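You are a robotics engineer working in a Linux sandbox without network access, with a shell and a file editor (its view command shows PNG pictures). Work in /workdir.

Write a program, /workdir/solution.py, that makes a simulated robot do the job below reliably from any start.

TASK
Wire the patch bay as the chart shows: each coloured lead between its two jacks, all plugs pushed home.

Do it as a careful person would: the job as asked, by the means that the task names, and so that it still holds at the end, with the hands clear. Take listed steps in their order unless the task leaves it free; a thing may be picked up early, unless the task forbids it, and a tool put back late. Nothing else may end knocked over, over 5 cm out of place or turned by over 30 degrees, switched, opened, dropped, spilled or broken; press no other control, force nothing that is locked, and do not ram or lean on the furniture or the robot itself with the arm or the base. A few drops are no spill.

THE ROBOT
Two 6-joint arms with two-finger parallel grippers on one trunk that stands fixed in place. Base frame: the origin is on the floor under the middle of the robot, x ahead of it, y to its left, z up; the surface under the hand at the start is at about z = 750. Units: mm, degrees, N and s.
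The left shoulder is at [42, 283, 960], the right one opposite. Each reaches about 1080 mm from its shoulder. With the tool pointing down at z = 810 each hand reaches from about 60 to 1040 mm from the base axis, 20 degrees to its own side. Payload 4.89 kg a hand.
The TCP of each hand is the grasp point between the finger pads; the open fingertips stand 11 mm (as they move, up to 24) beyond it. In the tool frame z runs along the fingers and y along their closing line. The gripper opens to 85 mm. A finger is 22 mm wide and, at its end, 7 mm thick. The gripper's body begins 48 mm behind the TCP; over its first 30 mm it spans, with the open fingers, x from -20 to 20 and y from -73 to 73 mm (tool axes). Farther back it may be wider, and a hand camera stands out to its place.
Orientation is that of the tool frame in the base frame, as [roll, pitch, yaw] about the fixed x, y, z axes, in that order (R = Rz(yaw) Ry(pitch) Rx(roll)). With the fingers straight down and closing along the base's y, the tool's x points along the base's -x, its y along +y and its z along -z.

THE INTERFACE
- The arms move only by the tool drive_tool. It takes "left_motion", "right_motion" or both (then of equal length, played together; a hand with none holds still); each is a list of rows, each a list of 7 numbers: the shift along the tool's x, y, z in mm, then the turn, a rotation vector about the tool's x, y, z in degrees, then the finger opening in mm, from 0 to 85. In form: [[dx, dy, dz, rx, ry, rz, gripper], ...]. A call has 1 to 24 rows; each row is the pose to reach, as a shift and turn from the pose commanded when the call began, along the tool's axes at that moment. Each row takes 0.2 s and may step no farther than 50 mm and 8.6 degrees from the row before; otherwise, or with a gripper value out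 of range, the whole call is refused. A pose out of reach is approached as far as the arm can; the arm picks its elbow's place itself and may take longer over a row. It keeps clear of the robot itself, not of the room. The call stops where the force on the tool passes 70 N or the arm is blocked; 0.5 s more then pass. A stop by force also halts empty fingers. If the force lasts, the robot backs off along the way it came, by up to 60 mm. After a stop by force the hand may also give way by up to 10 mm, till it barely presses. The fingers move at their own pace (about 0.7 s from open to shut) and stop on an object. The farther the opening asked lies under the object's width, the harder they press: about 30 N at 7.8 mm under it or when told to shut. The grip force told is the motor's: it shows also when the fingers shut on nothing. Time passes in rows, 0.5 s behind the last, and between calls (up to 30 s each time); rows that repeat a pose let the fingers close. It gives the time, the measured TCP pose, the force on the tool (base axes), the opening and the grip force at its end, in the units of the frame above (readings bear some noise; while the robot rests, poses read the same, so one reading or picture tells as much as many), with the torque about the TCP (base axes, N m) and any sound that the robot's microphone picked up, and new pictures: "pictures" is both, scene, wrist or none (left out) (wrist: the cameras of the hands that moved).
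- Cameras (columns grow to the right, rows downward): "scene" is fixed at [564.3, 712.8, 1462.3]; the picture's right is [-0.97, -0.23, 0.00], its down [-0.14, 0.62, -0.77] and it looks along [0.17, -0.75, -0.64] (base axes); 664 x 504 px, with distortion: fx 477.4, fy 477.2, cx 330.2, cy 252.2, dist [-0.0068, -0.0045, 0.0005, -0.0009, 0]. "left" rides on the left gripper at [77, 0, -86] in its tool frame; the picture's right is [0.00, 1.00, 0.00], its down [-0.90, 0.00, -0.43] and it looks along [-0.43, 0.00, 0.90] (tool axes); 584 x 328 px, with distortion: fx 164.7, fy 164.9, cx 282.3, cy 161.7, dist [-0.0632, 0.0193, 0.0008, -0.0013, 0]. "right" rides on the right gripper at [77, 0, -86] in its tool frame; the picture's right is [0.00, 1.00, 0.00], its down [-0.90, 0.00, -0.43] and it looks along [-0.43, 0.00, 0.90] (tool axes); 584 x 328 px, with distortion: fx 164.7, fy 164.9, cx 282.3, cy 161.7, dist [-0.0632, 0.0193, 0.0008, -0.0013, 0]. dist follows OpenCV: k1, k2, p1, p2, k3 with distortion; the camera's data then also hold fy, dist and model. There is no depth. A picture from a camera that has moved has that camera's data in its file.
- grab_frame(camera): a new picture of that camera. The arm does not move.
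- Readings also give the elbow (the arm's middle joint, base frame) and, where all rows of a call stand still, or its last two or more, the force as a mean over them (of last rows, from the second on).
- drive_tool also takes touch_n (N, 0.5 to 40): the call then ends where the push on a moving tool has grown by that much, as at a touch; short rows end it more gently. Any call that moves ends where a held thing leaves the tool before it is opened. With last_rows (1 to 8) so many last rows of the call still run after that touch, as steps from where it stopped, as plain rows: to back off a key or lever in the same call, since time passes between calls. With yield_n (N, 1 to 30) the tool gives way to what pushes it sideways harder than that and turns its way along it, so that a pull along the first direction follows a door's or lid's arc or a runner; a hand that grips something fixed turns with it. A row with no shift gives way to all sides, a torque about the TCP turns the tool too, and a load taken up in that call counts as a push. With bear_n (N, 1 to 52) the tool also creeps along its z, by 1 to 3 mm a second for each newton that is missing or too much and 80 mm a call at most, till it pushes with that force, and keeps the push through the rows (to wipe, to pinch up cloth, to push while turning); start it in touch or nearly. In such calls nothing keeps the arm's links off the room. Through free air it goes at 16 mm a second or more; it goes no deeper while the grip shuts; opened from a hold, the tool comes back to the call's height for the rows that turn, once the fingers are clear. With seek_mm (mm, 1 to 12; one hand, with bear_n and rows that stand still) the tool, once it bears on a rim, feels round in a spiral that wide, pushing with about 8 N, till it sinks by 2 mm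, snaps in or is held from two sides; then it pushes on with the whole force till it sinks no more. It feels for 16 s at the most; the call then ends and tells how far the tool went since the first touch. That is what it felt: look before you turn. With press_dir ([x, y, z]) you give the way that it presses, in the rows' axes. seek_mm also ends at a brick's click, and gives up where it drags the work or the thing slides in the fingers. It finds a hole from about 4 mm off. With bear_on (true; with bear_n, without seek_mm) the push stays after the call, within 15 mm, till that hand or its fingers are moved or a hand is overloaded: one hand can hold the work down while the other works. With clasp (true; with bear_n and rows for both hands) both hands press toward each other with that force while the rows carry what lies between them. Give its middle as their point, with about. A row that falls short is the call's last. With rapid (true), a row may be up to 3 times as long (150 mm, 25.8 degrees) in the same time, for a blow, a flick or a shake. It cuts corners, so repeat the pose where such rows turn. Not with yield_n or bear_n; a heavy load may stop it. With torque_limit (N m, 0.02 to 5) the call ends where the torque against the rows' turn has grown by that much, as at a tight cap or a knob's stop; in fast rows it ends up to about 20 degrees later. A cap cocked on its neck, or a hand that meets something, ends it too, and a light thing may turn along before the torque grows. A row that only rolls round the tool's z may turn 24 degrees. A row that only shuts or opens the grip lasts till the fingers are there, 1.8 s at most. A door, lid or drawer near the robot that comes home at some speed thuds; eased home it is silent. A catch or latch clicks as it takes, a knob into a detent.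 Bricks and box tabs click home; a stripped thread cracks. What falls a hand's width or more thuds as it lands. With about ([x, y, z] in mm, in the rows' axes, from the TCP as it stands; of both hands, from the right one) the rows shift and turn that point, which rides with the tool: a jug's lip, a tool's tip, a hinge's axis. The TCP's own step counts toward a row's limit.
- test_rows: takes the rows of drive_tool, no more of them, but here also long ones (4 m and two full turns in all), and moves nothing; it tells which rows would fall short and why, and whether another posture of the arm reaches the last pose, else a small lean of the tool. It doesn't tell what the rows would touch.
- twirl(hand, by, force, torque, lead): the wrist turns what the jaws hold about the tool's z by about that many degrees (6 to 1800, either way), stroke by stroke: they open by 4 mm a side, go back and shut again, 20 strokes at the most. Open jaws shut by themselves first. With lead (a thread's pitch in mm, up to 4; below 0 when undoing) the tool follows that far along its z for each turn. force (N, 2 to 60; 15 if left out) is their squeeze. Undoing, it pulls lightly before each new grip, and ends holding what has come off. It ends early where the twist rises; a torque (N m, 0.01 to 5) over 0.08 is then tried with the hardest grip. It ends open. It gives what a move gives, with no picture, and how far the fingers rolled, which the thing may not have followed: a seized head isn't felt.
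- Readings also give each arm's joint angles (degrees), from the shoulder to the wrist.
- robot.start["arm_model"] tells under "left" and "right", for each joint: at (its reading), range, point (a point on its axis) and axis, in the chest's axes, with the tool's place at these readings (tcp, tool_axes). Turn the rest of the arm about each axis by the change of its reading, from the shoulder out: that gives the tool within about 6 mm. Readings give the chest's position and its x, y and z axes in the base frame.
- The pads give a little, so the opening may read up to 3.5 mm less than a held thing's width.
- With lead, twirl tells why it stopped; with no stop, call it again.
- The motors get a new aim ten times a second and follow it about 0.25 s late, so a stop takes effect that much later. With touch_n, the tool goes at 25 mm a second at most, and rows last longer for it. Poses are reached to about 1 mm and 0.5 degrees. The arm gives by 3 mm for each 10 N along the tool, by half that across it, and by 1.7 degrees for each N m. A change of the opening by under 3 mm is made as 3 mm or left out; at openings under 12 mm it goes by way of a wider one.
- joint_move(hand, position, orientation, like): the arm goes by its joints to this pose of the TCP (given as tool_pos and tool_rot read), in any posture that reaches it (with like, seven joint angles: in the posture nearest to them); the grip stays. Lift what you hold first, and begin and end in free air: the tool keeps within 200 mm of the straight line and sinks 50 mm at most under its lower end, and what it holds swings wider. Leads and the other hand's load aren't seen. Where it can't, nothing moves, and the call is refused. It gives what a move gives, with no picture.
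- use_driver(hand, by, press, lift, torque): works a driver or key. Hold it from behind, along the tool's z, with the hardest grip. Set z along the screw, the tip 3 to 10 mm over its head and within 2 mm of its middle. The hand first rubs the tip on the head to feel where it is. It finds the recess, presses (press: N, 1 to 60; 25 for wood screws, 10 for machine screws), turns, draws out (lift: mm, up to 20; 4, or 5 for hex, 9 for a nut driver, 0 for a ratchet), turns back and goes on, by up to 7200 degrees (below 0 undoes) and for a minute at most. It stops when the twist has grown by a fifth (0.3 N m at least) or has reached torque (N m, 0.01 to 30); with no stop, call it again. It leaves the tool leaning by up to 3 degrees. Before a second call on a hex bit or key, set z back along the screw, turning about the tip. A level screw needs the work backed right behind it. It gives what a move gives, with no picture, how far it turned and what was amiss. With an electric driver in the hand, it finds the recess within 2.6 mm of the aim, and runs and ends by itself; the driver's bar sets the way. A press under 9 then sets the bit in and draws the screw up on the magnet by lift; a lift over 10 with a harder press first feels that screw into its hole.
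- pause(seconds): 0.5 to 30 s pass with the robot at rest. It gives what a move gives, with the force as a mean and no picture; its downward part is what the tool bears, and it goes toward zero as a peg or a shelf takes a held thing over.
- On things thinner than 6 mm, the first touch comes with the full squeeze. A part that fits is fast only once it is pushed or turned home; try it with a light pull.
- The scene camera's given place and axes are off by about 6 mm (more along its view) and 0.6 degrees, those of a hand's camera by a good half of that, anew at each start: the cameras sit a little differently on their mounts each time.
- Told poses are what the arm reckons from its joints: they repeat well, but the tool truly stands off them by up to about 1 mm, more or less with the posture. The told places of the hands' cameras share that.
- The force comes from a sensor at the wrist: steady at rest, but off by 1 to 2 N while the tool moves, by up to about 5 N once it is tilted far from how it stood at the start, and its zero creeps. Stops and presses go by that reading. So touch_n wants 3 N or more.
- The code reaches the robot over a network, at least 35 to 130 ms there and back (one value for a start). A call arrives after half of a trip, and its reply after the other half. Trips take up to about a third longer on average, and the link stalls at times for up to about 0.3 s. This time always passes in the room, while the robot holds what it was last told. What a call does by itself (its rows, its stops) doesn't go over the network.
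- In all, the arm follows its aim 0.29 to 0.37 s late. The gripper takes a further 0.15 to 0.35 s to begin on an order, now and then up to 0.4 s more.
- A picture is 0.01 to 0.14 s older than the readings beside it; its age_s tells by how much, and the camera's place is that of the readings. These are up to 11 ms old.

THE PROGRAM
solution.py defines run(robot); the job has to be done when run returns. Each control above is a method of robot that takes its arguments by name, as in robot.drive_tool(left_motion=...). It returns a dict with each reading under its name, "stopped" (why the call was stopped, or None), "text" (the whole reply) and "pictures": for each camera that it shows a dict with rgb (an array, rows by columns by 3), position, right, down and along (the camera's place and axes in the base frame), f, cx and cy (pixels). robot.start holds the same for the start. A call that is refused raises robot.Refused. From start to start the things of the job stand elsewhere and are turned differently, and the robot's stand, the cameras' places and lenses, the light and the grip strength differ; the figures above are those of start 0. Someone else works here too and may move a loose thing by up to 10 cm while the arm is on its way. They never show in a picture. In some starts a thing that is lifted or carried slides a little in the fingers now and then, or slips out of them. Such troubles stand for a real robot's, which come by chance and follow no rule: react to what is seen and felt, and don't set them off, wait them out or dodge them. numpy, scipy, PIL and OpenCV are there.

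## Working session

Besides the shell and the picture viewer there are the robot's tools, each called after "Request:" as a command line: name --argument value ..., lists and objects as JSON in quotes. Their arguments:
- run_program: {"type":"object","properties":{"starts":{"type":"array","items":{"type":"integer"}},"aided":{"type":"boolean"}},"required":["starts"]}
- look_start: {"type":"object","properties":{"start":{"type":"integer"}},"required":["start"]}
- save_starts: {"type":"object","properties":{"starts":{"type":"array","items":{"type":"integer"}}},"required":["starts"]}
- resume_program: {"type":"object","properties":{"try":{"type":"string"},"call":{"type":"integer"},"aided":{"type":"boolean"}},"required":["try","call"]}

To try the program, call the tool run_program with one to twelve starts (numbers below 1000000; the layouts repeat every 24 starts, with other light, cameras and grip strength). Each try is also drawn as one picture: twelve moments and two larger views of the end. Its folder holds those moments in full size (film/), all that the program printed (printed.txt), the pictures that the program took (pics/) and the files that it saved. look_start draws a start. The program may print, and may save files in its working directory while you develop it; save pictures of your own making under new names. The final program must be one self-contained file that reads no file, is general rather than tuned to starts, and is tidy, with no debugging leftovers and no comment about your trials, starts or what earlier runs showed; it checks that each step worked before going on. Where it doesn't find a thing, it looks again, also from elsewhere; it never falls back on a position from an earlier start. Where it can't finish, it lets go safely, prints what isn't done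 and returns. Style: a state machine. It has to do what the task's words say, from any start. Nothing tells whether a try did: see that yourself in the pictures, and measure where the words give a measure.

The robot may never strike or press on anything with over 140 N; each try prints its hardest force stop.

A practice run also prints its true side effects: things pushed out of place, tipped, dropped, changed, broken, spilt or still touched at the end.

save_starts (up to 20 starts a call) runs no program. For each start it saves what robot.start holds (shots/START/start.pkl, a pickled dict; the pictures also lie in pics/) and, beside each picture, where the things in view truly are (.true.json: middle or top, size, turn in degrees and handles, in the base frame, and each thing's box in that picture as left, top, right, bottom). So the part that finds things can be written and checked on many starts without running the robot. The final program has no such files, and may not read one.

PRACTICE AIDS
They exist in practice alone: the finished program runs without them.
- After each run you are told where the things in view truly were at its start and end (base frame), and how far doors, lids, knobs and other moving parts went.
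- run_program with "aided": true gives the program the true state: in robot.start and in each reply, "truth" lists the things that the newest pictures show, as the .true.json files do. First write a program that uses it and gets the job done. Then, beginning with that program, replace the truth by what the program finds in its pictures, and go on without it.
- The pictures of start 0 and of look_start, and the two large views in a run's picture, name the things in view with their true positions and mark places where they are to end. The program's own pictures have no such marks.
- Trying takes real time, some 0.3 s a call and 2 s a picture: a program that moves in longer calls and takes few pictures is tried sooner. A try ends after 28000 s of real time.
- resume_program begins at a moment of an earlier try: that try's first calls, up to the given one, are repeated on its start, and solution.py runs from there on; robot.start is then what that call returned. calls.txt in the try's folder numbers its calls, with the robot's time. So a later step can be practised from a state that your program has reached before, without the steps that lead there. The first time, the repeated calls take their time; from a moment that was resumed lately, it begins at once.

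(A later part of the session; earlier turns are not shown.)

```bash
cd /workdir; cat parts/f_arm.py parts/g_space.py
```

```text
# ----------------------------------------------------------------------- arms

OPEN, NARROW, SHUT = 28.0, 20.0, 0.0


def straight(p0, R0, p1, R1, step=20.0, turn_step=6.0):
    """Poses along a straight line, without the first."""
    turn = spin_of(R0.T @ R1)
    n = int(max(1, np.ceil(np.linalg.norm(p1 - p0) / step), np.ceil(np.linalg.norm(turn) / turn_step)))
    t = np.arange(1, n + 1)[:, None] / n
    return p0 + (p1 - p0) * t, R0 @ spin(turn * t)


class Arm:
    """One arm: its latest readings, its moves and its camera."""

    def __init__(self, robot, name):
        self.robot, self.name = robot, name
        self.kinematics = Kinematics(robot.start, name)
        self.camera = Camera(name, robot.start["pictures"][name])
        self.sounds = []
        self.read(robot.start)
        self.opening = min(85.0, self.width)
        self.parked = False
        self.stand_by()

    def read(self, reply):
        self.p = np.array(reply[self.name + "_tool_pos"], float)
        self.R = Rotation.from_euler("xyz", reply[self.name + "_tool_rot"], degrees=True).as_matrix()
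        self.force = np.array(reply[self.name + "_ft_force"], float)
        self.width = float(reply[self.name + "_gripper_width"])
        self.sounds += [line for line in reply.get("text", "").splitlines() if line.startswith("heard")]
        self.q, _, joints = self.kinematics.solve(self.p, self.R)
        self.links = arm_links(self.kinematics.base, joints, self.p, self.R)
        self.reply = reply  #D

    def stand_by(self):
        """Notes the room that the arm takes up here, where it waits whenever the other one works."""
        hand = [self.p, self.p - 80 * self.R[:, 2], self.p + self.R @ CAMERA_AT]
        self.waiting = cKDTree(np.concatenate([link_balls(self.links)[0], hand]))

    @property
    def span(self):
        """The opening of the hand's shape to reckon with."""
        return next(width for width in (14.0, NARROW, OPEN, 85.0) if width > min(self.width, 85.0) - 3.0)

    def heard(self, sound):
        return any(sound in line for line in self.sounds)

    def drive(self, rows, **options):
        """Plays the rows; gives the reason if the arm was stopped."""
        try:
            reply = self.robot.drive_tool(**{self.name + "_motion": rows}, pictures="none", **options)
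        except self.robot.Refused as refusal:
            raise Setback(f"a move was refused: {refusal}") from refusal
        self.parked = False
        before = len(self.sounds)  #D
        self.read(reply)
        if len(self.sounds) > before: note("    sound", self.sounds[before:])  #D
        return reply["stopped"]

    def row(self, shift, turn):
        """A row for a shift and a turn given in base axes."""
        return [*map(float, self.R.T @ shift), *map(float, self.R.T @ turn), float(self.opening)]

    def follow(self, places, axes, **options):
        """Goes through the poses; gives the reason if the arm was stopped."""
        poses = list(zip(places, axes))
        while poses:
            poses = list(zip(*straight(self.p, self.R, *poses[0], 45.0, 8.0))) + poses[1:]
            batch, poses = poses[:24], poses[24:]
            stopped = self.drive([self.row(p - self.p, spin_of(R @ self.R.T)) for p, R in batch], **options)
            if stopped:
                return stopped
            if np.linalg.norm(self.p - batch[-1][0]) > 20:
                return "the arm fell short"
        return None

    def move(self, places, axes, **options):
        stopped = self.follow(places, axes, **options)
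        if stopped:
            raise Setback(stopped)

    def line(self, p, R=None, step=15.0, **options):
        self.move(*straight(self.p, self.R, p, self.R if R is None else R, step), **options)

    def creep(self, places, axes, limit):
        """Goes slowly through the poses, and gives up where something resists with the given force."""
        poses = list(zip(places, axes))
        for _ in range(3):
            before = self.force
            stopped = self.follow(*zip(*poses), touch_n=limit)
            if not stopped:
                return
            note("    creep stop", stopped[:90], (self.force - before).round(1), self.p.round())  #D
            if "force" not in stopped:
                break
            nearest = np.argmin([np.linalg.norm(p - self.p) + 2 * np.linalg.norm(spin_of(R @ self.R.T)) for p, R in poses])
            poses = poses[nearest:]
        raise Setback(stopped)

    def settle(self, p, R):
        """Takes out what is left between the measured pose and the wanted one."""
        for _ in range(2):
            if np.linalg.norm(self.p - p) < 0.5 and np.linalg.norm(spin_of(self.R.T @ R)) < 0.5:
                return
            self.line(p, R)

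    def wait(self, seconds):
        self.read(self.robot.pause(seconds=seconds))

    def grip(self, opening):
        if opening != self.opening:
            self.opening = opening
            self.drive([self.row(np.zeros(3), np.zeros(3))] * 3)


# ------------------------------------------------------------ room to move in

BLOCKED = 1000.0


def penalty(gap, berth, limit=0.0):
    """Nothing for a gap that exceeds the limit by the berth, BLOCKED and more for one under the limit."""
    return 6.0 * ramp(gap, limit + berth, limit) ** 2 + (gap < limit) * (BLOCKED + 10.0 * (limit - gap))


class Clutter:
    """Beads that the hand must not touch, beads of cords that give way, and zones to stay out of."""

    def __init__(self, rigid, soft, zones=None):
        self.rigid, self.soft = np.concatenate([NO_BEADS, *rigid]), np.concatenate([NO_BEADS, *soft])
        self.strict, self.zones = zones is not None, zones or []
        self.tree = cKDTree(np.concatenate([self.rigid[:, :3], self.soft[:, :3], [[0.0, 0.0, -1e4]]]))

    def plus(self, rigid=(), soft=()):
        return Clutter([self.rigid, *rigid], [self.soft, *soft])

    def distance(self, points, most):
        return np.minimum(self.tree.query(points, distance_upper_bound=most)[0], most)


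class Space:
    """Everything that the arms must keep clear of, and what it costs to come near it."""

    def __init__(self, arms, table):
        self.arms, self.table = arms, table
        self.bay = self.chart = None
        self.lying = {}
        self.seated = {}
        self.loose = {}

    def jacks_of(self, colour):
        return [jack for jack, holder in self.seated.items() if holder == colour]

    def spans(self):
        """The two ends on the panel of each lead that is wired."""
        ends = ([self.bay.jack(jack) for jack in self.jacks_of(colour)] for colour in dict.fromkeys(self.seated.values()))
        return [pair for pair in ends if len(pair) == 2]

    def fixtures(self):
        """The bay and the chart; until they are found, a block over the middle of the table stands in for them."""
        if self.bay is None or self.chart is None:
            table = self.table
            return [table.block((table.front + 120, table.back), (table.right + 200, table.left - 200), (0.0, 280.0))]
        return [self.bay.box(), self.chart.box(12.0)]

    def clutter(self, without=None, strict=False):
        """The leads. Strictly, a zone round each standing one is closed, since the hand could hook its cord."""
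        rigid = [lead.beads for colour, lead in self.lying.items() if colour != without]
        soft, zones = [], []
        for colour in sorted(set(self.seated.values()) - {without}):
            plugs = [seated_plug(self.bay, jack) for jack in self.jacks_of(colour)]
            rigid += [plug.beads()[:6] for plug in plugs]
            if len(plugs) == 1:
                plugs.append(self.loose[colour])
                rigid.append(self.loose[colour].beads())
            cord = arch(*plugs)
            soft += [cord, beads(np.linspace(cord[:11:2, :3], cord[:-12:-2, :3], 5)[1:-1], 0.0)]
            feet = flat([plug.at(TIP) for plug in plugs] + [cord[13, :3]])
            axes = frame(UP, feet[1] - feet[0] + 1e-3)
            low, high, doubt = (feet @ axes).min(0), (feet @ axes).max(0), 24.0 if plugs[1].score else 55.0
            zones.append(Box(axes @ (low + high) / 2 + UP * (PANEL_Z + ARCH_HEIGHT / 2), axes, (high - low) / 2 + [doubt, doubt, ARCH_HEIGHT / 2]))
        return Clutter(rigid, soft, zones if strict else None)

    def cost(self, arm, p, R, opening, clutter, berth=6.0, load=None):
        """The cost of each tool pose; `load` gives the balls that a carried lead fills at such poses."""
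        shape = np.broadcast_shapes(p.shape[:-1], R.shape[:-2])
        p, R = np.broadcast_to(p, shape + (3,)).reshape(-1, 3), np.broadcast_to(R, shape + (3, 3)).reshape(-1, 3, 3)
        _, room, joints = arm.kinematics.solve(p, R)
        cost = 2.0 * ramp(room, 15.0, 0.0) ** 2 + (room < 0) * (BLOCKED - 10.0 * room)
        boxes = self.table.surroundings()[1:] + self.fixtures() + clutter.zones
        reachable = np.flatnonzero(room >= 0)
        for k in range(0, len(reachable), 500):
            part = reachable[k:k + 500]
            cost[part] += (self._arm_cost(arm, p[part], R[part], joints[part], clutter, boxes)
                           + self._hand_cost(p[part], R[part], hand_shape(opening), clutter, boxes, berth))
            if load is not None:
                cost[part] += self._load_cost(*load(p[part], R[part]), clutter, boxes)
        return cost.reshape(shape)

    def _arm_cost(self, arm, p, R, joints, clutter, boxes):
        balls, radii = link_balls(arm_links(arm.kinematics.base, joints, p, R))
        gap = (np.min([box.distance(balls) for box in boxes] + [balls[..., 2] - TABLE_Z], axis=0) - radii).min(1)
        hand = np.stack([p - 20 * R[..., 2], p - 90 * R[..., 2], p + R @ (CAMERA_AT - [10, 0, 10])], 1)
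        own = segment_distance(hand, joints[:, None, 0], joints[:, None, 1]).min(1) - 100.0
        other = next(a for a in self.arms if a is not arm)
        apart = other.waiting.query(np.concatenate([balls[:, 5:], hand], 1), distance_upper_bound=190.0)[0].min(1) - 125.0
        leads = (clutter.distance(balls[:, -13:], 90.0) - radii[-13:]).min(1)
        return penalty(np.min([gap, own, apart], axis=0), 22.0, 6.0) + 2 * ramp(leads, 30.0, 0.0) + 10 * ramp(leads, 5.0, -20.0)

    def _hand_cost(self, p, R, shape, clutter, boxes, berth):
        corners = p[:, None] + shape.corners @ R.transpose(0, 2, 1)
        cost = penalty(corners[..., 2].min(1) - TABLE_Z, max(berth - 6.0, 0.01))
        middle = p - 55 * R[..., 2]
        gap = np.full(len(p), FAR)
        for box in boxes:
            near = box.distance(middle) < 135 + berth
            gap[near] = np.minimum(gap[near], box.distance(corners[near]).min(1, initial=FAR))

        def gaps(things):
            inside = np.all((things[:, :3] > middle.min(0) - 170) & (things[:, :3] < middle.max(0) + 170), axis=1)
            local = (things[inside, :3] - p[:, None]).astype(np.float32) @ R.astype(np.float32)
            return shape.distance(local) - things[inside, 3], things[inside, 3]

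        rims = beads(np.concatenate([box.rim(10.0) for box in self.fixtures()] + [box.rim(20.0) for box in clutter.zones]), 0.0)
        cost += penalty(np.minimum(gap, gaps(rims)[0].min(1, initial=FAR)), berth, 0.5)
        cost += penalty(gaps(clutter.rigid)[0].min(1, initial=FAR), 2.0 + berth, -1.0)
        soft, radii = gaps(clutter.soft)
        return cost + (np.maximum(berth - soft, 0.0) / (2.0 + 1.5 * radii + berth)).sum(1)

    def _load_cost(self, balls, radii, clutter, boxes):
        dragging = ramp((balls[..., 2] - radii).min(1), TABLE_Z, TABLE_Z - 40.0)
        balls = np.maximum(balls, [-np.inf, -np.inf, TABLE_Z])
        gap = (np.min([box.distance(balls) for box in boxes], axis=0) - radii).min(1)
        leads = (clutter.distance(balls, 90.0) - radii).min(1)
        return (np.minimum(penalty(gap, 25.0, -8.0), np.inf if clutter.strict else 4.0) + 2.0 * ramp(leads, 12.0, -15.0)
                + 0.5 * dragging + 1.5 * ramp(self.table.margin(balls).min(1), 70.0, -30.0) ** 2)

    def viewpoint(self, arm, points, distances, elevations, taken=()):
        """A pose from which the hand camera shows the points, unlike the views taken: (cost, place, axes)."""
        clutter = self.clutter(strict=True)
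        points = points[spread_out(points, np.linalg.norm(points - points.mean(0), axis=1), np.ptp(points, axis=0).max() / 4, 12)]
        target = points.mean(0)
        around = np.array([heading(azimuth) * np.cos(np.radians(elevation)) + UP * np.sin(np.radians(elevation))
                           for azimuth in np.arange(0.0, 360.0, 20.0) for elevation in elevations])
        eyes = target + np.concatenate([around * distance for distance in distances])
        sight = unit(target - eyes)
        R = frame(sight, UP)[:, None] @ spin(UP * np.arange(0.0, 360.0, 45.0)[:, None]) @ spin([0.0, CAMERA_TILT - 18.0, 0.0])
        p = eyes[:, None] - R @ CAMERA_AT

        local = ((points - p[..., None, :]) @ R - CAMERA_AT) @ CAMERA_AXES
        x, y = np.abs(local[..., 0] / local[..., 2]), local[..., 1] / local[..., 2]
        framed = (x < 1.3) & (y > -0.88) & (y < np.minimum(0.8, 0.55 * np.maximum(x - 0.2, 0.0)))
        ways = unit(eyes[:, None] - points)
        before = points[:, None] + ways[:, :, None] * np.arange(16.0, 130.0, 6.0)[:, None]
        behind = points[:, None] - ways[:, :, None] * np.arange(0.0, 240.0, 15.0)[:, None]
        hidden = 0.7 * ramp(clutter.distance(before, 20.0).min(-1), 14.0, 6.0)
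        if self.bay is not None and self.chart is not None:
            on_chart = (self.chart.box(5.0).distance(behind) < 0) & (behind[..., 2] > TABLE_Z)
            hidden = np.max([hidden, on_chart.any(-1), *((box.distance(before) < 0).any(-1) for box in self.fixtures())], axis=0)
        cost = 10.0 * (1 - framed * (1 - hidden[:, None])).mean(-1) + np.linalg.norm(eyes - target, axis=1)[:, None] / 60
        cost += np.abs(arm.kinematics.solve(p, R)[0] - arm.q).max(-1) / 90
        for view in taken:
            place, axes = view.pose()
            apart = angle_between(sight, target - place)
            cost += 7.0 * ramp(np.minimum(apart, 180 - apart), 65.0, 5.0)[:, None] ** 2
            cost += ramp(angle_between(R[..., 1], axes[:, 0]), 90.0, 0.0)
        cost += self.cost(arm, p, R, OPEN, clutter, 18.0)
        best = np.unravel_index(np.argmin(cost), cost.shape)
        return cost[best], p[best], R[best]

    def rest_pose(self, arm):
        """Drawn back with the fingers down, as far from the middle of the table as the room allows."""
        middle = self.table.point(self.table.front + 200, (self.table.left + self.table.right) / 2)
        ahead = heading(bearing(middle - arm.kinematics.base) + np.arange(-75.0, 76.0, 5.0))
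        p = flat(arm.kinematics.base) + 400 * ahead + UP * 1130.0
        R = frame(-UP, -ahead)
        cost = self.cost(arm, p, R, 85.0, self.clutter(strict=True), 30.0) - np.linalg.norm(p - middle, axis=1) / 100
        cost += 5.0 * ramp(np.abs(bearing(ahead)), 35.0, 55.0)
        return p[np.argmin(cost)], R[np.argmin(cost)]

    def mark(self, view, looker=None):
        """Notes which pixels of a view show an arm, the chart or the bay."""
        directions = sphere(30)
        for arm in self.arms:
            if arm is not looker:
                for a, b, radius, _ in arm.links + [(arm.p, arm.p - 150 * arm.R[:, 2], 45.0, 0)]:
                    body = np.linspace(a, b, 5)[:, None] + radius * directions
                    view.clear *= 1 - view.cover(body.reshape(-1, 3))
        if self.chart is not None:
            view.on_chart = view.cover(self.chart.box(4.0).rim(10.0))
        if self.bay is not None:
            top = self.bay.box().rim(10.0)
            view.on_bay = view.cover(np.concatenate([top, top - UP * BAY_HEIGHT]), 1)
        return view


class Route:
    """A way through free air. Only its first and last stretch, straight out and in, may pass close to standing leads."""
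    STEP, TURN_STEP, STEP_COST, STOP_COST = 18.0, 6.0, 0.06, 0.4

    def __init__(self, space, arm, p, R, load):
        self.space, self.arm, self.load, self.kinematics = space, arm, load, arm.kinematics
        self.lenient, self.strict = space.clutter(), space.clutter(strict=True)
        self.nodes, self.exits = [arm.q, self.kinematics.solve(p, R)[0]], set()
        self.path = [0, 1]
        if self.leg(0, 1).max() > 0.3:
            self.add_stopovers()
            self.search()
        note("    route", arm.name, self.path, [(self.leg(i, j).sum().round(1), self.leg(i, j).max().round(1)) for i, j in itertools.pairwise(self.path)])  #D

    def price(self, places, axes, clutter):
        return self.space.cost(self.arm, places, axes, self.arm.span, clutter, 16.0, self.load)

    def sweep(self, i, j, step, turn_step):
        a, b = self.nodes[i], self.nodes[j]
        places, axes = self.kinematics.pose(np.linspace(a, b, 61))
        turns = np.degrees(np.linalg.norm(np.diff(axes, axis=0), axis=(1, 2)) / np.sqrt(2))
        run = np.r_[0.0, np.cumsum(np.maximum(np.linalg.norm(np.diff(places, axis=0), axis=1) / step, turns / turn_step))]
        t = np.interp(np.linspace(0, run[-1], int(run[-1]) + 2)[1:], run, np.linspace(0, 1, 61))
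        return self.kinematics.pose(a + (b - a) * t[:, None])

    def leg(self, i, j):
        """The costs along a leg. An arm that stands too close to something may draw back from it."""
        cost = self.price(*self.sweep(i, j, self.STEP, self.TURN_STEP), self.lenient if (i, j) in self.exits else self.strict)
        if i == 0 and (i, j) in self.exits:
            excused = self.price(self.arm.p, self.arm.R, self.lenient)
            cost = np.where((cost >= BLOCKED) & (cost < excused + 15.0) & (np.arange(len(cost)) < 5), cost % BLOCKED / 20 + 6.0, cost)
        return cost + self.STEP_COST

    def add_free(self, tries, count):
        places, axes = self.kinematics.pose(tries)
        detour = sum(np.abs(tries - end).max(1) for end in self.nodes[:2])
        merit = -self.price(places, axes, self.strict) - detour / 80
        free, first = merit > -BLOCKED, len(self.nodes)
        self.nodes += list(tries[free][spread_out(places[free], merit[free], 55.0, count)])
        return range(first, len(self.nodes))

    def add_stopovers(self):
        for end in (0, 1):
            place, axes = self.kinematics.pose(self.nodes[end])
            shifted = np.array([place + UP * up - flat(axes[:, 2]) * out for up in (0, 50, 110, 190, 280) for out in (0, 70, 150, 240)][1:])
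            tries, room, _ = self.kinematics.solve(shifted, np.broadcast_to(axes, (len(shifted), 3, 3)))
            self.exits |= {(node, 1) if end else (0, node) for node in self.add_free(tries[room > 0], 8)}
        chance, (a, b) = np.random.default_rng(1), self.nodes[:2]
        between = a + (b - a) * np.clip(chance.uniform(-0.3, 1.3, (160, 1)), 0.0, 1.0)
        self.add_free(between + chance.uniform([-20, -45, -20, -25, -15, -30], [20, 0, 45, 25, 15, 30], (160, 6)), 14)

    def search(self):
        """The cheapest path, with each leg priced only once it lies on the path that looks best."""
        places, axes = self.kinematics.pose(np.array(self.nodes))
        own = self.price(places, axes, self.strict)
        turns = np.degrees(np.linalg.norm(axes[:, None] - axes, axis=(2, 3)) / np.sqrt(2))
        steps = np.maximum(np.linalg.norm(places[:, None] - places, axis=2) / self.STEP, turns / self.TURN_STEP)
        weights = self.STOP_COST + 1.5 * self.STEP_COST * steps + 0.5 * own[:, None] + own + BLOCKED * (own[:, None] >= BLOCKED)
        fresh, priced = sorted(self.exits), set()
        while True:
            for i, j in fresh:
                weights[i, j] = self.STOP_COST + self.leg(i, j).sum()
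            priced.update(fresh)
            total, before = csgraph.dijkstra(weights, indices=0, return_predecessors=True)
            if total[1] >= BLOCKED:
                raise Setback("no free way was found")
            self.path = [1]
            while self.path[0] != 0:
                self.path.insert(0, int(before[self.path[0]]))
            fresh = [leg for leg in itertools.pairwise(self.path) if leg not in priced]
            if not fresh:
                return

    def poses(self, pace):
        legs = [self.sweep(i, j, 40.0 * pace, 7.4 * pace) for i, j in itertools.pairwise(self.path)]
        return map(np.concatenate, zip(*legs))
```

```bash
cd /workdir; cat parts/h_plan.py parts/i_seat.py
```

```text
# --------------------------------------------------------------------- grasps

PAD_CORNER = np.array([-11.0, 0.0, 23.7])
SLANTS = {35.0: 0.0, 45.0: 1.0, 28.0: 1.0}
CARRYING_SLANTS = ((32, False), (42, False), (55, False), (70, False), (90, False), (58, True), (72, True))
LEANS = np.arange(0.0, 360.0, 15.0)
SKIM = 8.0
HOVER = 90.0


def grasp_pose(centre, axis, inward, slant, depth):
    """The pose that pinches a rod with the tool's z at `slant` to it and a pad's corner `depth` past its axis."""
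    s = np.radians(slant)
    R = frame(axis * np.cos(s) + inward * np.sin(s), axis)
    return centre + inward * depth + axis * (11.0 - 22.0 * np.sin(s)) - R @ PAD_CORNER, R


def backed_off(p, R, share=1.0):
    """Where the hand stands before it goes in for a grasp, and after it has let go."""
    return p + share * (20.0 * UP - 45.0 * R[..., 2])


def approach_cost(space, arm, p, R, opening, clutter, berth=6.0):
    return np.max([space.cost(arm, backed_off(p, R, share), R, opening, clutter, berth) for share in (0.0, 0.3, 0.65, 1.0)], axis=0)


class Hold:
    """How a plug sits in the hand."""

    def __init__(self, slant, depth):
        p, R = grasp_pose(np.zeros(3), -UP, heading(0.0), slant, depth)
        self.centre, self.axis = -R.T @ p, -R.T @ UP

    @property
    def tip(self):
        return self.centre + TIP * self.axis

    def plug(self, arm):
        return Plug(arm.p + arm.R @ self.centre, arm.R @ self.axis)

    def upright(self, tips, leans):
        """Poses that hold the plug upright with its tip at the given places, the hand leaning the given ways."""
        R = frame(-UP, heading(leans)) @ frame(self.axis, [1.0, 0.0, 0.0]).T
        return tips - R @ self.tip, R


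@dataclasses.dataclass
class Grasp:
    """One way to pinch a plug or, where there is no plug, a cord. `rest` points to the rest of the lead."""
    arm: Arm
    plug: Plug
    centre: np.ndarray
    axis: np.ndarray
    inward: np.ndarray
    rest: np.ndarray
    slant: float
    depth: float
    opening: float = OPEN
    mirrored: bool = False
    length: float = LEG + TIP + 15.0
    cost: float = 0.0

    @property
    def side(self):
        """Where the rest of the lead lies, in degrees round the pinched part from the side that the hand is on."""
        return np.degrees(np.arctan2(self.rest @ np.cross(self.axis, self.inward), -self.rest @ self.inward))

    def pose(self, centre=None, axis=None):
        """The hand's pose; with a centre and an axis given, for the same grasp on a part that lies there."""
        where = (self.centre, self.axis, self.inward) if centre is None else (centre, axis, -UP)
        p, R = grasp_pose(*where, self.slant, self.depth)
        return p, R * [-1.0, -1.0, 1.0] if self.mirrored else R

    def onto(self, plug):
        """The same grasp on the plug as it was seen anew."""
        axis = plug.axis * np.sign(self.axis @ self.plug.axis)
        depth = min(self.depth, plug.centre[2] - TABLE_Z - 1.0) if self.inward[2] < -0.9 else self.depth
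        return dataclasses.replace(self, plug=plug, centre=plug.centre, axis=axis, inward=frame(axis, self.inward)[:, 0], depth=depth)

    def load(self, p, R):
        """Balls that cover the lead when it hangs from the hand at these poses."""
        place, axes = self.pose()
        held = p + R @ axes.T @ (self.centre - place)
        if self.plug is None:
            return held[:, None] - UP * np.linspace(40.0, self.length - 20.0, 6)[:, None], np.full(6, 30.0)
        axis, aside = R @ axes.T @ self.plug.axis, R @ axes.T @ frame(self.axis, self.rest)[:, 0]
        way = unit(0.45 * aside - axis)
        loose, bend = held + 95.0 * flat(way) + UP * (160.0 * way[:, 2:] - 200.0), held - 80.0 * axis
        balls = [held + 36.0 * axis, bend, (bend + loose) / 2 + 30.0 * UP, loose + 50.0 * UP, loose + 10.0 * UP, loose - 28.0 * UP]
        return np.stack(balls, 1), np.array([8.0, 12.0, 20.0, 20.0, 20.0, 20.0])

    def laying(self, bends, ways, steps=10):
        """Poses that lay the hanging lead out with its bend at the given places and its tips pointing the given ways.

        The tips touch first, then the hand sinks away from them."""
        left, side = np.cross(UP, ways), np.copysign(1.0, self.side)
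        if self.plug is None:
            centres, axes, run, rise = bends, -side * left, self.length + 15.0, self.length + 10.0
        else:
            sense = np.sign(self.axis @ self.plug.axis)
            centres, axes, run, rise = bends + LEG * ways - sense * side * LEG_GAP / 2 * left, sense * ways, 150.0, 262.0
        p, R = self.pose(flat(centres) + UP * (TABLE_Z + self.depth + 2.5), axes)
        angle = np.linspace(0.0, np.pi / 2, steps)[:, None]
        places = p[..., None, :] + ways[..., None, :] * run * (1 - np.sin(angle)) + UP * rise * np.cos(angle)
        return places, np.repeat(R[..., None, :, :], steps, axis=-3)


def feasible(space, grasps, clutter):
    """Those of one arm's grasps that can be reached, with their costs; the fingers open less where room is short."""
    p, R = map(np.array, zip(*(grasp.pose() for grasp in grasps)))
    wide, narrow = (approach_cost(space, grasps[0].arm, p, R, opening, clutter) for opening in (OPEN, NARROW))
    return [dataclasses.replace(grasp, opening=OPEN if a <= b else NARROW, cost=grasp.cost + min(a, b))
            for grasp, a, b in zip(grasps, wide, narrow + 2.0) if min(a, b) < BLOCKED]


def beside(own, centre, axis, ahead, behind):
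    """A lead's beads without those that belong between the fingers."""
    return own[segment_distance(own[:, :3], centre + ahead * axis, centre - behind * axis) > 9.0]


def wiring_grasps(space, arm, plug, rest, clutter):
    """Grasps from which the plug can be pushed into a jack."""
    down = frame(plug.axis, [1e-3, 0.0, -1.0])[:, 0]
    ways = [(down, 6.0, 0.5)] + [(spin(plug.axis * roll) @ down, 9.0, 0.0) for roll in LEANS]
    return feasible(space, [Grasp(arm, plug, plug.centre, plug.axis, inward, rest, slant, depth, cost=extra + SLANTS[slant])
                            for slant in SLANTS for inward, depth, extra in ways], clutter)


def cord_holds(lead):
    """Places where a lying cord runs clearly: (point, direction, way to the rest, distance from the bend)."""
    cord = lead.cord[lead.cord[:, 3] < 4.5, :3]
    if len(cord) == 0:
        return
    stout = np.average(lead.beads[:, :3], axis=0, weights=np.maximum(lead.beads[:, 3] - CORD_R, 0.01) ** 3)
    out = np.linalg.norm(cord - stout, axis=1)
    bend = cord[out > out.max() - 4.0].mean(0)
    for k, point in enumerate(cord):
        near, off = flat(cord[np.linalg.norm(cord - point, axis=1) < 17.0] - point), np.linalg.norm(point - bend)
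        _, spread, axes = np.linalg.svd(near - near.mean(0))
        if (off < 30.0 or k % 2) and len(near) > 2 and spread[1] < 0.4 * spread[0] and np.linalg.norm(near.mean(0)) < 6.0:
            yield point, axes[0], cord.mean(0) - point, 1.15 * off


def carrying_grasps(space, arm, lead, others):
    """Grasps by which a lead on the table can be laid somewhere else."""
    rods = [Grasp(arm, plug, plug.centre, plug.axis, -UP, lead.rest(plug), 0.0, 9.0) for plug in lead.plugs]
    rods += [Grasp(arm, None, point, axis, -UP, rest, 0.0, 13.0, length=Grasp.length + off, cost=1.5 + off / 15)
             for point, axis, rest, off in cord_holds(lead)]
    found = []
    for rod in rods:
        depth = min(rod.centre[2] - TABLE_Z - 1.0, rod.depth)
        cost = rod.cost + (0.0 if rod.plug else 1.5 * ramp(depth, 6.0, 2.0))
        grasps = [dataclasses.replace(rod, axis=sign * rod.axis, inward=frame(rod.axis, -UP)[:, 0], slant=slant, depth=depth,
                                      mirrored=mirrored, cost=cost + abs(slant - 65.0) / 40)
                  for sign in (1, -1) for slant, mirrored in CARRYING_SLANTS]
        own = beside(lead.beads, rod.centre, rod.axis, *((TIP, 60.0) if rod.plug else (28.0, 28.0)))
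        stiff = (own[:, 3] > 3.0) | (rod.plug is not None)
        found += feasible(space, grasps, others.plus([own[stiff]], [own[~stiff]]))
    return sorted(found, key=lambda grasp: grasp.cost)


# ------------------------------------------------------- plans at the patch bay

def seating_cost(space, arm, hold, jack, clutter, heights):
    """For each lean, the cost of coming down over the jack, pushing the plug home and letting go."""
    p, R = hold.upright(space.bay.jack(jack) - UP * SHAFT, LEANS)
    coming = [space.cost(arm, p + UP * height, R, 14.0, clutter) for height in heights]
    return approach_cost(space, arm, p, R, NARROW, clutter) + 0.5 * np.max(coming, axis=0)


class Transfer:
    """The cheapest ways to skim a lead's second plug to its jack, round the leads that already stand."""

    def __init__(self, space, arm, hold, anchor, jack, clutter):
        self.hold = hold
        bay = space.bay
        cells = bay.jack(anchor) + np.array([bay.axes @ [PITCH / 2 * i, ROW_GAP / 4 * j, 0.0]
                                             for i in range(-15, 16) for j in range(-9, 10)])
        reach = max(115.0, np.linalg.norm(bay.jack(jack) - bay.jack(anchor)) + 25.0)
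        self.cells = cells = cells[np.linalg.norm(cells - bay.jack(anchor), axis=1) < reach]
        first = seated_plug(bay, anchor)
        clutter = clutter.plus([first.beads()[:6]], [beads(first.at(-np.arange(35.0, 100.0, 10.0)), 4.0)])
        final = seating_cost(space, arm, hold, jack, clutter, [SHAFT])
        self.to_go = np.full((len(cells), len(LEANS)), np.inf)
        if final.min() >= BLOCKED:
            return
        toward = angle_between(heading(LEANS), (bay.jack(anchor) - cells)[:, None] + 1e-6 * UP)
        cost = space.cost(arm, *hold.upright(cells[:, None] + UP * SKIM, LEANS), 14.0, clutter) + 5.0 * ramp(toward, 90.0, 20.0)
        cost += 25.0 * ramp(np.linalg.norm(cells - bay.jack(anchor), axis=1), 32.0, 16.0)[:, None]
        index = np.arange(cost.size).reshape(cost.shape)
        a, b = np.array(sorted(cKDTree(cells).query_pairs(27.0))).T
        for one, other in space.spans():
            cost += 8.0 * ramp(segment_distance(cells, one, other), 24.0, 10.0)[:, None]
            across = (cells - one) @ np.cross(UP, other - one)
            under = (across[a] * across[b] <= 0) & (segment_distance((cells[a] + cells[b]) / 2, one, other) < 14.0)
            a, b = a[~under], b[~under]
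        steps = np.linalg.norm(cells[a] - cells[b], axis=1)[:, None] / 20.0 * np.ones(len(LEANS))
        starts = np.r_[index[a].ravel(), index.ravel()]
        ends = np.r_[index[b].ravel(), np.roll(index, 1, axis=1).ravel()]
        weights = np.r_[steps.ravel(), np.full(cost.size, 0.8)] * (0.2 + 0.15 * (cost.ravel()[starts] + cost.ravel()[ends]))
        free = np.maximum(cost.ravel()[starts], cost.ravel()[ends]) < BLOCKED
        goal, landing = self.cell(bay.jack(jack)), final < BLOCKED
        graph = sparse.coo_matrix((np.r_[weights[free], 0.01 + (final + 0.5 * cost[goal])[landing]],
                                   (np.r_[starts[free], index[goal, landing]], np.r_[ends[free], [cost.size] * landing.sum()])),
                                  shape=(cost.size + 1,) * 2)
        to_go, self.onward = csgraph.dijkstra(graph.tocsr(), False, cost.size, return_predecessors=True)
        self.to_go = to_go[:-1].reshape(cost.shape) + 0.5 * cost

    def cell(self, points):
        return np.argmin(np.linalg.norm(flat(self.cells - points[..., None, :]), axis=-1), axis=-1)

    def path(self, cell, lean):
        """The tip's places and the leans from the given state to the jack."""
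        states = [cell * len(LEANS) + lean]
        while self.onward[states[-1]] != self.to_go.size:
            states.append(self.onward[states[-1]])
        cells, leans = np.divmod(states, len(LEANS))
        return self.cells[cells] + UP * SKIM, LEANS[leans]


def lean_of(R, axis):
    """The way the hand leans once the plug it holds has been turned upright."""
    swing = unit(np.cross(axis, -UP)) * angle_between(axis, -UP)
    return bearing(spin(swing) @ -R[:, 2])


def nearest_lean(degrees):
    return np.rint(degrees / 15.0).astype(int) % len(LEANS)


def lift_for(plug):
    """The shift that takes a loose plug off the panel, or out of a jack, so that it can be turned upright."""
    way = -plug.axis if plug.axis[2] < -0.8 else UP
    return way * max(PANEL_Z + SKIM + TIP - plug.centre[2], 4.0) / way[2]


class Options:
    """What it costs to seat a lead's first plug, by arm, slant, the hand's lean and where the second plug comes to stand.

    The hand leans to the front right, over the empty part of the bay, and the second plug stands to the front left."""
    LANDING = -125.0

    def __init__(self, space, colour, jack, tried):
        bay, clutter = space.bay, space.clutter(colour)
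        again = sum(1.5 * ramp(np.abs(wrap(LEANS - lean)), 15.0, 0.0) for lean in tried)
        self.seating = {(arm, slant): again + seating_cost(space, arm, Hold(slant, 6.0), jack, clutter, [SHAFT, 75.0, SHAFT + HOVER])
                        for arm in space.arms for slant in SLANTS}
        spots = bay.jack(jack) + HANG_GAP * heading(LEANS)
        column = spots[:, None] + UP * np.arange(20.0, 150.0, 15.0)[:, None]
        crowded = 10.0 * ramp(clutter.distance(column, 40.0).min(1), 28.0, 8.0)
        off_panel = 12.0 * ramp(bay.box().distance(spots - UP * BAY_HEIGHT / 2), -22.0, 0.0)
        self.landing = crowded + off_panel + (wrap(LEANS - bay.yaw - self.LANDING) / 15.0) ** 2

    def best(self, arm, slant, side):
        """(cost, lean) with the second plug hanging `side` degrees round from the way the hand leans."""
        costs = self.seating[arm, slant] + self.landing[nearest_lean(LEANS + side)]
        return costs.min(), LEANS[np.argmin(costs)]

    def least(self):
        return min(self.best(arm, slant, -90.0)[0] + SLANTS[slant] for arm, slant in self.seating)


# ------------------------------------------------------------ laying a lead down

def laid_out(bends, ways):
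    """Points along leads at rest, with their bends at the given places and their tips pointing the given ways."""
    along = np.r_[0.0, np.repeat(np.linspace(20.0, LEG + TIP, 8), 2)][:, None]
    across = np.r_[0.0, np.tile([-LEG_GAP / 2, LEG_GAP / 2], 8)][:, None]
    return bends[..., None, :] + along * ways[..., None, :] + across * np.cross(UP, ways)[..., None, :]


class Places:
    """Where a lead can be laid in the clear, the best place first; with options, so that it is easy to wire from there."""

    def __init__(self, space, colour, options=None):
        self.space, self.clutter, table = space, space.clutter(colour), space.table
        spots = np.array([table.point(depth, side, BARREL_R) for depth in np.arange(table.front + 45, table.front + 480, 25.0)
                          for side in np.arange(table.right + 150, table.left - 60, 40.0)])
        middles, ways = np.repeat(spots, len(LEANS), axis=0), np.tile(heading(LEANS), (len(spots), 1))
        bends = middles - ways * (LEG + TIP) / 2
        points = laid_out(bends, ways)
        gap = np.min([box.distance(points) for box in space.fixtures()] + [table.margin(points) - 20.0], axis=(0, 2))
        gap[gap > 14.0] = np.minimum(gap[gap > 14.0], self.clutter.distance(points[gap > 14.0], 90.0).min(1) - 15.0)
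        bends, ways, middles, cost = (values[gap > 14.0] for values in (bends, ways, middles, penalty(gap, 40.0, 14.0)))
        if options is None:
            along, across, _ = ((middles - space.bay.centre) @ space.bay.axes).T
            cost += 6.0 * ramp(np.abs(along), 330.0, 230.0) * (across < 0)
        else:
            cost += self._wiring_cost(options, bends, ways)
        order = np.argsort(cost)[:400]
        self.bends, self.ways, self.costs = bends[order], ways[order], cost[order]

    def _wiring_cost(self, options, bends, ways):
        centres = bends + LEG * ways + LEG_GAP / 2 * np.cross(UP, ways) + 10.0 * UP
        cost = np.full(len(bends), BLOCKED)
        for arm in self.space.arms:
            wiring = options.best(arm, 35.0, -90.0)[0]
            open_to = np.flatnonzero(cost > wiring)
            poses = {swing: grasp_pose(centres[open_to], ways[open_to] @ spin(UP * swing), -UP, 35.0, 6.0) for swing in (-20.0, 0.0, 20.0)}
            taking = [np.minimum(self.space.cost(arm, *pose, OPEN, self.clutter, 12.0), 12.0 if swing else BLOCKED) for swing, pose in poses.items()]
            cost[open_to] = np.minimum(cost[open_to], wiring + np.mean(taking, axis=0))
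        return cost

    def choose(self, grasp):
        """The best place for a lead that is held so: (cost, bend, way of its tips)."""
        if len(self.costs) == 0:
            return np.inf, None, None
        places, axes = grasp.laying(self.bends, self.ways, 4)
        laying = self.space.cost(grasp.arm, places, axes, OPEN, self.clutter).max(1)
        arriving = self.space.cost(grasp.arm, places[:, 0], axes[:, 0], OPEN, self.space.clutter(strict=True), 16.0)
        turning = np.abs(grasp.arm.kinematics.solve(places[:, 0], axes[:, 0])[0] - grasp.arm.kinematics.solve(*grasp.pose())[0]).max(1)
        costs = self.costs + np.maximum(laying, arriving) + turning / 150 + np.linalg.norm(self.bends - grasp.centre, axis=1) / 400
        best = np.argmin(costs)
        return costs[best], self.bends[best], self.ways[best]


def plan_move(space, colour, options=None):
    """The best way to lay a lead somewhere else: (cost, grasp, bend, way of its tips)."""
    places, best = Places(space, colour, options), (np.inf, None, None, None)
    for arm in space.arms:
        for grasp in carrying_grasps(space, arm, space.lying[colour], places.clutter)[:14]:
            if grasp.cost + places.costs.min(initial=np.inf) >= best[0]:
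                break
            cost, bend, way = places.choose(grasp)
            if grasp.cost + cost < best[0]:
                best = (grasp.cost + cost, grasp, bend, way)
    return best


# ------------------------------------------------------- pushing a plug home

class Seating:
    """Feels a held plug into a jack and pushes it until it snaps home."""
    FOUND, PAST_MOUTH, TOO_DEEP = 4.0, 13.0, SHAFT + 4.0
    FEEL_N, ENTER_N, HOME_N = 6.0, 13.0, 28.0
    PECKS = [(0, 0), (1, 0), (1, 180), (1, 60), (1, 240), (1, 120), (1, 300), (2, 0), (2, 180),
             (1.73, 30), (1.73, 210), (1.73, 150), (1.73, 330), (1.73, 90), (1.73, 270)]

    def __init__(self, arm, hold, mouth, lean):
        self.arm, self.hold, self.mouth, self.lean = arm, hold, mouth, lean
        self.zero = arm.force

    @property
    def depth(self):
        return self.mouth[2] - self.hold.plug(self.arm).at(TIP)[2]

    @property
    def force(self):
        return self.arm.force - self.zero

    @property
    def home(self):
        return self.arm.heard("snap")

    def step(self, shift, turn=np.zeros(3)):
        """A small move; it turns the plug about the jack's mouth."""
        shift = shift + (spin(turn) - np.eye(3)) @ (self.arm.p - self.mouth + 3.0 * UP)
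        stopped = self.arm.drive([self.arm.row(shift, turn)] * 2)
        note("      seat", ((self.hold.plug(self.arm).at(TIP) - self.mouth) @ frame(UP, heading(self.lean))).round(1), "F", (self.force @ frame(UP, heading(self.lean))).round(1), turn.round(1) if turn.any() else "")  #D
        if stopped and not self.home:
            raise Setback(stopped)

    def press(self, push, steps=14):
        """Goes down, giving way sideways, until the plug stalls under the given push."""
        for _ in range(steps):
            if self.home or self.depth > self.TOO_DEEP:
                return
            before = self.depth
            self.step(0.15 * flat(self.force) - UP * np.clip(0.3 * (push - self.force[2]), -2.0, 3.0))
            if self.force[2] > 0.75 * push and self.depth - before < 0.35 and np.linalg.norm(flat(self.force)) < 2.5:
                return

    def relax(self):
        self.step(self.force * [0.15, 0.15, 0.25])

    def find_mouth(self):
        for ring, way in self.PECKS:
            p, R = self.hold.upright(self.mouth + 3.4 * ring * heading(self.lean + way) + 4.0 * UP, self.lean)
            self.arm.line(p, R, step=10.0)
            self.arm.settle(p, R)
            self.step(np.zeros(3))
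            self.zero = self.arm.force
            self.arm.follow(*straight(p, R, p - 14.0 * UP, R, 2.0), touch_n=4.5)
            self.press(self.FEEL_N, 4)
            note("     peck", ring, way, round(self.depth, 1))  #D
            if self.depth > self.FOUND:
                return
            self.step(UP * (3.0 + self.depth + 0.3 * self.force[2]))
        raise Setback("the plug does not find its jack")

    def straighten(self):
        """Tilts a plug that wedges in the mouth, one way after the other, for as long as that lets it in deeper."""
        ways = collections.deque(heading(self.lean + np.array([90.0, -90.0, 0.0, 180.0])))
        best, best_tilt, tilt, misses = self.depth, np.zeros(3), np.zeros(3), 0
        while best < self.PAST_MOUTH and not self.home:
            if misses == len(ways) or np.linalg.norm(best_tilt) > 14.0:
                raise Setback("the plug wedges in its jack")
            trial = best_tilt + ways[0] * np.clip(11.0 / max(best - 6.0, 1.0), 1.5, 3.5)
            self.step(UP * (self.depth - 4.5 + 0.3 * self.force[2]))
            self.step(np.zeros(3), trial - tilt)
            tilt = trial
            self.press(self.ENTER_N)
            if self.depth > best + 0.3:
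                best, best_tilt, misses = self.depth, tilt, 0
            else:
                ways.rotate(-1)
                misses += 1

    def run(self):
        self.arm.sounds.clear()
        try:
            self.find_mouth()
            self.press(self.ENTER_N)
            self.straighten()
            self.press(self.HOME_N, 16)
        finally:
            self.relax()
        if not self.home:
            raise Setback("the plug did not snap home")
```

```bash
cd /workdir; cat parts/j_work.py
```

```text
# ---------------------------------------------------------- moving and looking

class Work:
    """The moves and the looks that the job's steps are made of."""

    def __init__(self, robot):
        self.robot = robot
        pictures = robot.start["pictures"]
        self.arms = [Arm(robot, name) for name in ("left", "right")]
        self.scene = Camera("scene", pictures["scene"])
        views = [View(self.scene, pictures["scene"])] + [View(arm.camera, pictures[arm.name], arm.width) for arm in self.arms]
        self.space = Space(self.arms, Table(views))

    def go(self, arm, p, R, load=None):
        """Takes one arm through free air, with the other out of its way."""
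        for other in self.arms:
            if other is not arm:
                self.park(other)
        arm.move(*Route(self.space, arm, p, R, load).poses(0.55 if load else 1.0))

    def park(self, arm):
        if not arm.parked:
            arm.move(*Route(self.space, arm, *self.space.rest_pose(arm), None).poses(1.0))
            arm.grip(OPEN)
            arm.stand_by()
            arm.parked = True

    def overview(self):
        """A view from the scene camera with both arms drawn back."""
        for arm in sorted(self.arms, key=lambda arm: arm.p[2]):
            self.park(arm)
        return self.look()

    def look(self, arm=None):
        """A new view from a hand's camera, or from the scene camera."""
        camera = arm.camera if arm else self.scene
        reply = self.robot.grab_frame(camera=camera.name)
        view = self.space.mark(View(camera, reply["pictures"][camera.name], arm.width if arm else None), arm)
        dump(view, reply, arm, self.space)  #D
        return view

    def look_at(self, points, distances, elevations, taken=(), arms=None):
        """A view of the points unlike those taken, by the same arm as they, or else by the arm that is best placed."""
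        arms = arms or [arm for arm in self.arms if not taken or arm.camera is taken[0].camera]
        plans = [(*self.space.viewpoint(arm, points, distances, elevations, taken), arm) for arm in arms]
        cost, p, R, arm = min(plans, key=lambda plan: plan[0] + 1.5 * plan[3].parked)
        note("   look_at", arm.name, [round(plan[0], 1) for plan in plans], p.round())  #D
        if cost >= BLOCKED:
            raise Setback("there is no place to look from")
        self.go(arm, p, R)
        arm.grip(OPEN)
        return self.look(arm)

    def sweep(self):
        """Views of the whole table: from the scene camera, then from the hands, one stretch after the other."""
        table = self.space.table
        yield self.overview()
        yield self.look()
        for side in np.linspace(table.left - 170, table.right + 170, 5):
            for depth in (table.front + 130, table.front + 400):
                patch = plane_grid(table.point(depth, side), table.axes, (110, 140), 70.0).reshape(-1, 3)
                with contextlib.suppress(Setback):
                    yield self.look_at(patch, (300.0, 380.0, 460.0), (40.0, 55.0, 70.0))

    def find_fixtures(self, view):
        """Takes the chart and the bay from a wide view; tells whether the bay is new or has been moved."""
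        space, table = self.space, self.space.table
        middle, square = (table.left + table.right) / 2, bearing(table.axes[:, 0]) - 90.0
        chart, strength = search_chart(view, table.point(table.front + 400, middle), 360, square + np.arange(-44.0, 45.0, 2.0))
        note("   fixtures: chart", chart.foot.round(), round(chart.yaw, 1), round(strength, 3))  #D
        if strength > 0.5:
            space.chart = chart
        bay, strength = search_bay(view, table.point(table.front + 280, middle), 320, square + np.arange(-44.0, 45.0), space.seated)
        before = search_bay(view, space.bay.centre, 8.0, [space.bay.yaw], space.seated)[1] if space.bay else 0.0
        note("   fixtures: bay", bay.centre.round(), round(bay.yaw, 1), round(strength, 3), round(before, 3))  #D
        moved = strength > max(0.025, 1.08 * before) and (space.bay is None or np.abs(bay.jacks() - space.bay.jacks()).max() > 12.0)
        if moved:
            space.bay = bay
        space.mark(view, next((arm for arm in self.arms if arm.camera is view.camera), None))
        return moved

    def view_bay(self, count, taken=(), arms=None):
        views = list(taken)
        for _ in range(count):
            views.append(self.look_at(self.space.bay.jacks(), (170.0, 210.0, 260.0, 320.0), (52.0, 66.0, 80.0), views, arms))
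        return views

    def locate_bay(self, arms=None):
        """Finds the bay's exact place with a hand's camera; gives the views taken."""
        space, views = self.space, self.view_bay(2, arms=arms)
        bay, strength = max((search_bay(view, space.bay.centre, 56.0, space.bay.yaw + np.arange(-4.0, 4.1, 0.5), space.seated, 1.0)
                             for view in views), key=lambda match: match[1])
        note("   locate", (bay.centre - space.bay.centre).round(1), round(bay.yaw - space.bay.yaw, 1), round(strength, 3))  #D
        if strength < 0.03:
            raise Setback("the bay is not where it seemed to be")
        space.bay = bay
        self.track_bay(views)
        return views

    def calibrate(self, arm):
        """Learns from views of the jacks how this arm's camera sits."""
        space, views = self.space, self.view_bay(3, self.locate_bay([arm]), [arm])
        for _ in range(2):
            sightings = [sighting for view in views for sighting in sight_jacks(view, space.bay, 7.0, space.seated)]
            if len(sightings) < 16:
                raise Setback("too few jacks show")
            space.bay = fit_bay(sightings, space.bay, arm.camera)
            note("   calibrate", arm.name, len(sightings), space.bay.centre.round(1), round(space.bay.yaw, 2), arm.camera.mount.round(2))  #D

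    def align_scene(self):
        """Corrects the scene camera's place by where it shows the bay."""
        view, bay = self.overview(), self.space.bay
        seen, strength = search_bay(view, bay.centre, 24.0, [bay.yaw], self.space.seated, 1.0)
        if strength > 0.02:
            self.scene.mount[:3] += view.told_axes.T @ (bay.centre - seen.centre)
        note("   align", (bay.centre - seen.centre).round(1), round(strength, 3))  #D

    def track_bay(self, views):
        """Follows the bay, which is not fixed, by the jacks that the views show."""
        space = self.space
        sightings = [s for view in views for s in sight_jacks(view, space.bay, 6.0, space.seated)]
        if len(sightings) > 1:
            bay = fit_bay(sightings, space.bay)
            note("   bay", len(sightings), (bay.centre - space.bay.centre).round(1), round(bay.yaw - space.bay.yaw, 2))  #D
            space.bay = bay

    def sense_leads(self, views, colours, centre=None):
        """Updates the leads that lie on the table: all over it, or closely and with their plugs round a centre."""
        space, table = self.space, self.space.table
        close = centre is not None
        step = 1.5 if close else 3.0
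        floor = (plane_grid(flat(centre) + UP * LYING_Z, table.axes, (240, 240), step) if close else
                 plane_grid(table.point(table.front + 290, (table.left + table.right) / 2, BARREL_R), table.axes,
                            (350, (table.left - table.right) / 2), step))
        outside = (table.margin(floor) < -15) | (floor @ table.axes[:, 0] > table.front + 630) | (space.bay.box().distance(floor) < 1)
        floor[outside] = np.nan
        for colour in sorted(colours, key=lambda c: c == "white"):
            cord = trace_lead(views, colour, floor, step)
            if colour == "white":
                for plug in (plug for other, lead in space.lying.items() if other != colour for plug in lead.plugs):
                    cord = cord[plug.distance(cord[:, :3]) > 6.0]
            plugs = lying_plugs(views, colour, cord) if close else []
            known = space.lying.pop(colour, None)
            if known:
                shown = np.sum([view.sample(known.beads[:, :3], view.layer(colour, True))[:, 1] > 0.9 for view in views], axis=0)
                within = np.abs((known.beads[:, :3] - centre) @ table.axes).max(1) < 236 if close else True
                unseen = known.beads[~(within & (shown > 0))]
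                if len(unseen) and len(cord):
                    gaps = cKDTree(cord[:, :2]).query(unseen[:, :2])[0]
                    if gaps.min() < 60:
                        unseen = unseen[gaps > 12]
                    elif len(cord) > 0.6 * len(unseen) and (plugs or not close):
                        unseen = NO_BEADS
                    else:
                        cord, plugs = NO_BEADS, []
                cord = np.concatenate([cord, unseen])
            if len(cord) > 5:
                space.lying[colour] = Lead(cord, plugs)
        show(views, space)  #D
```

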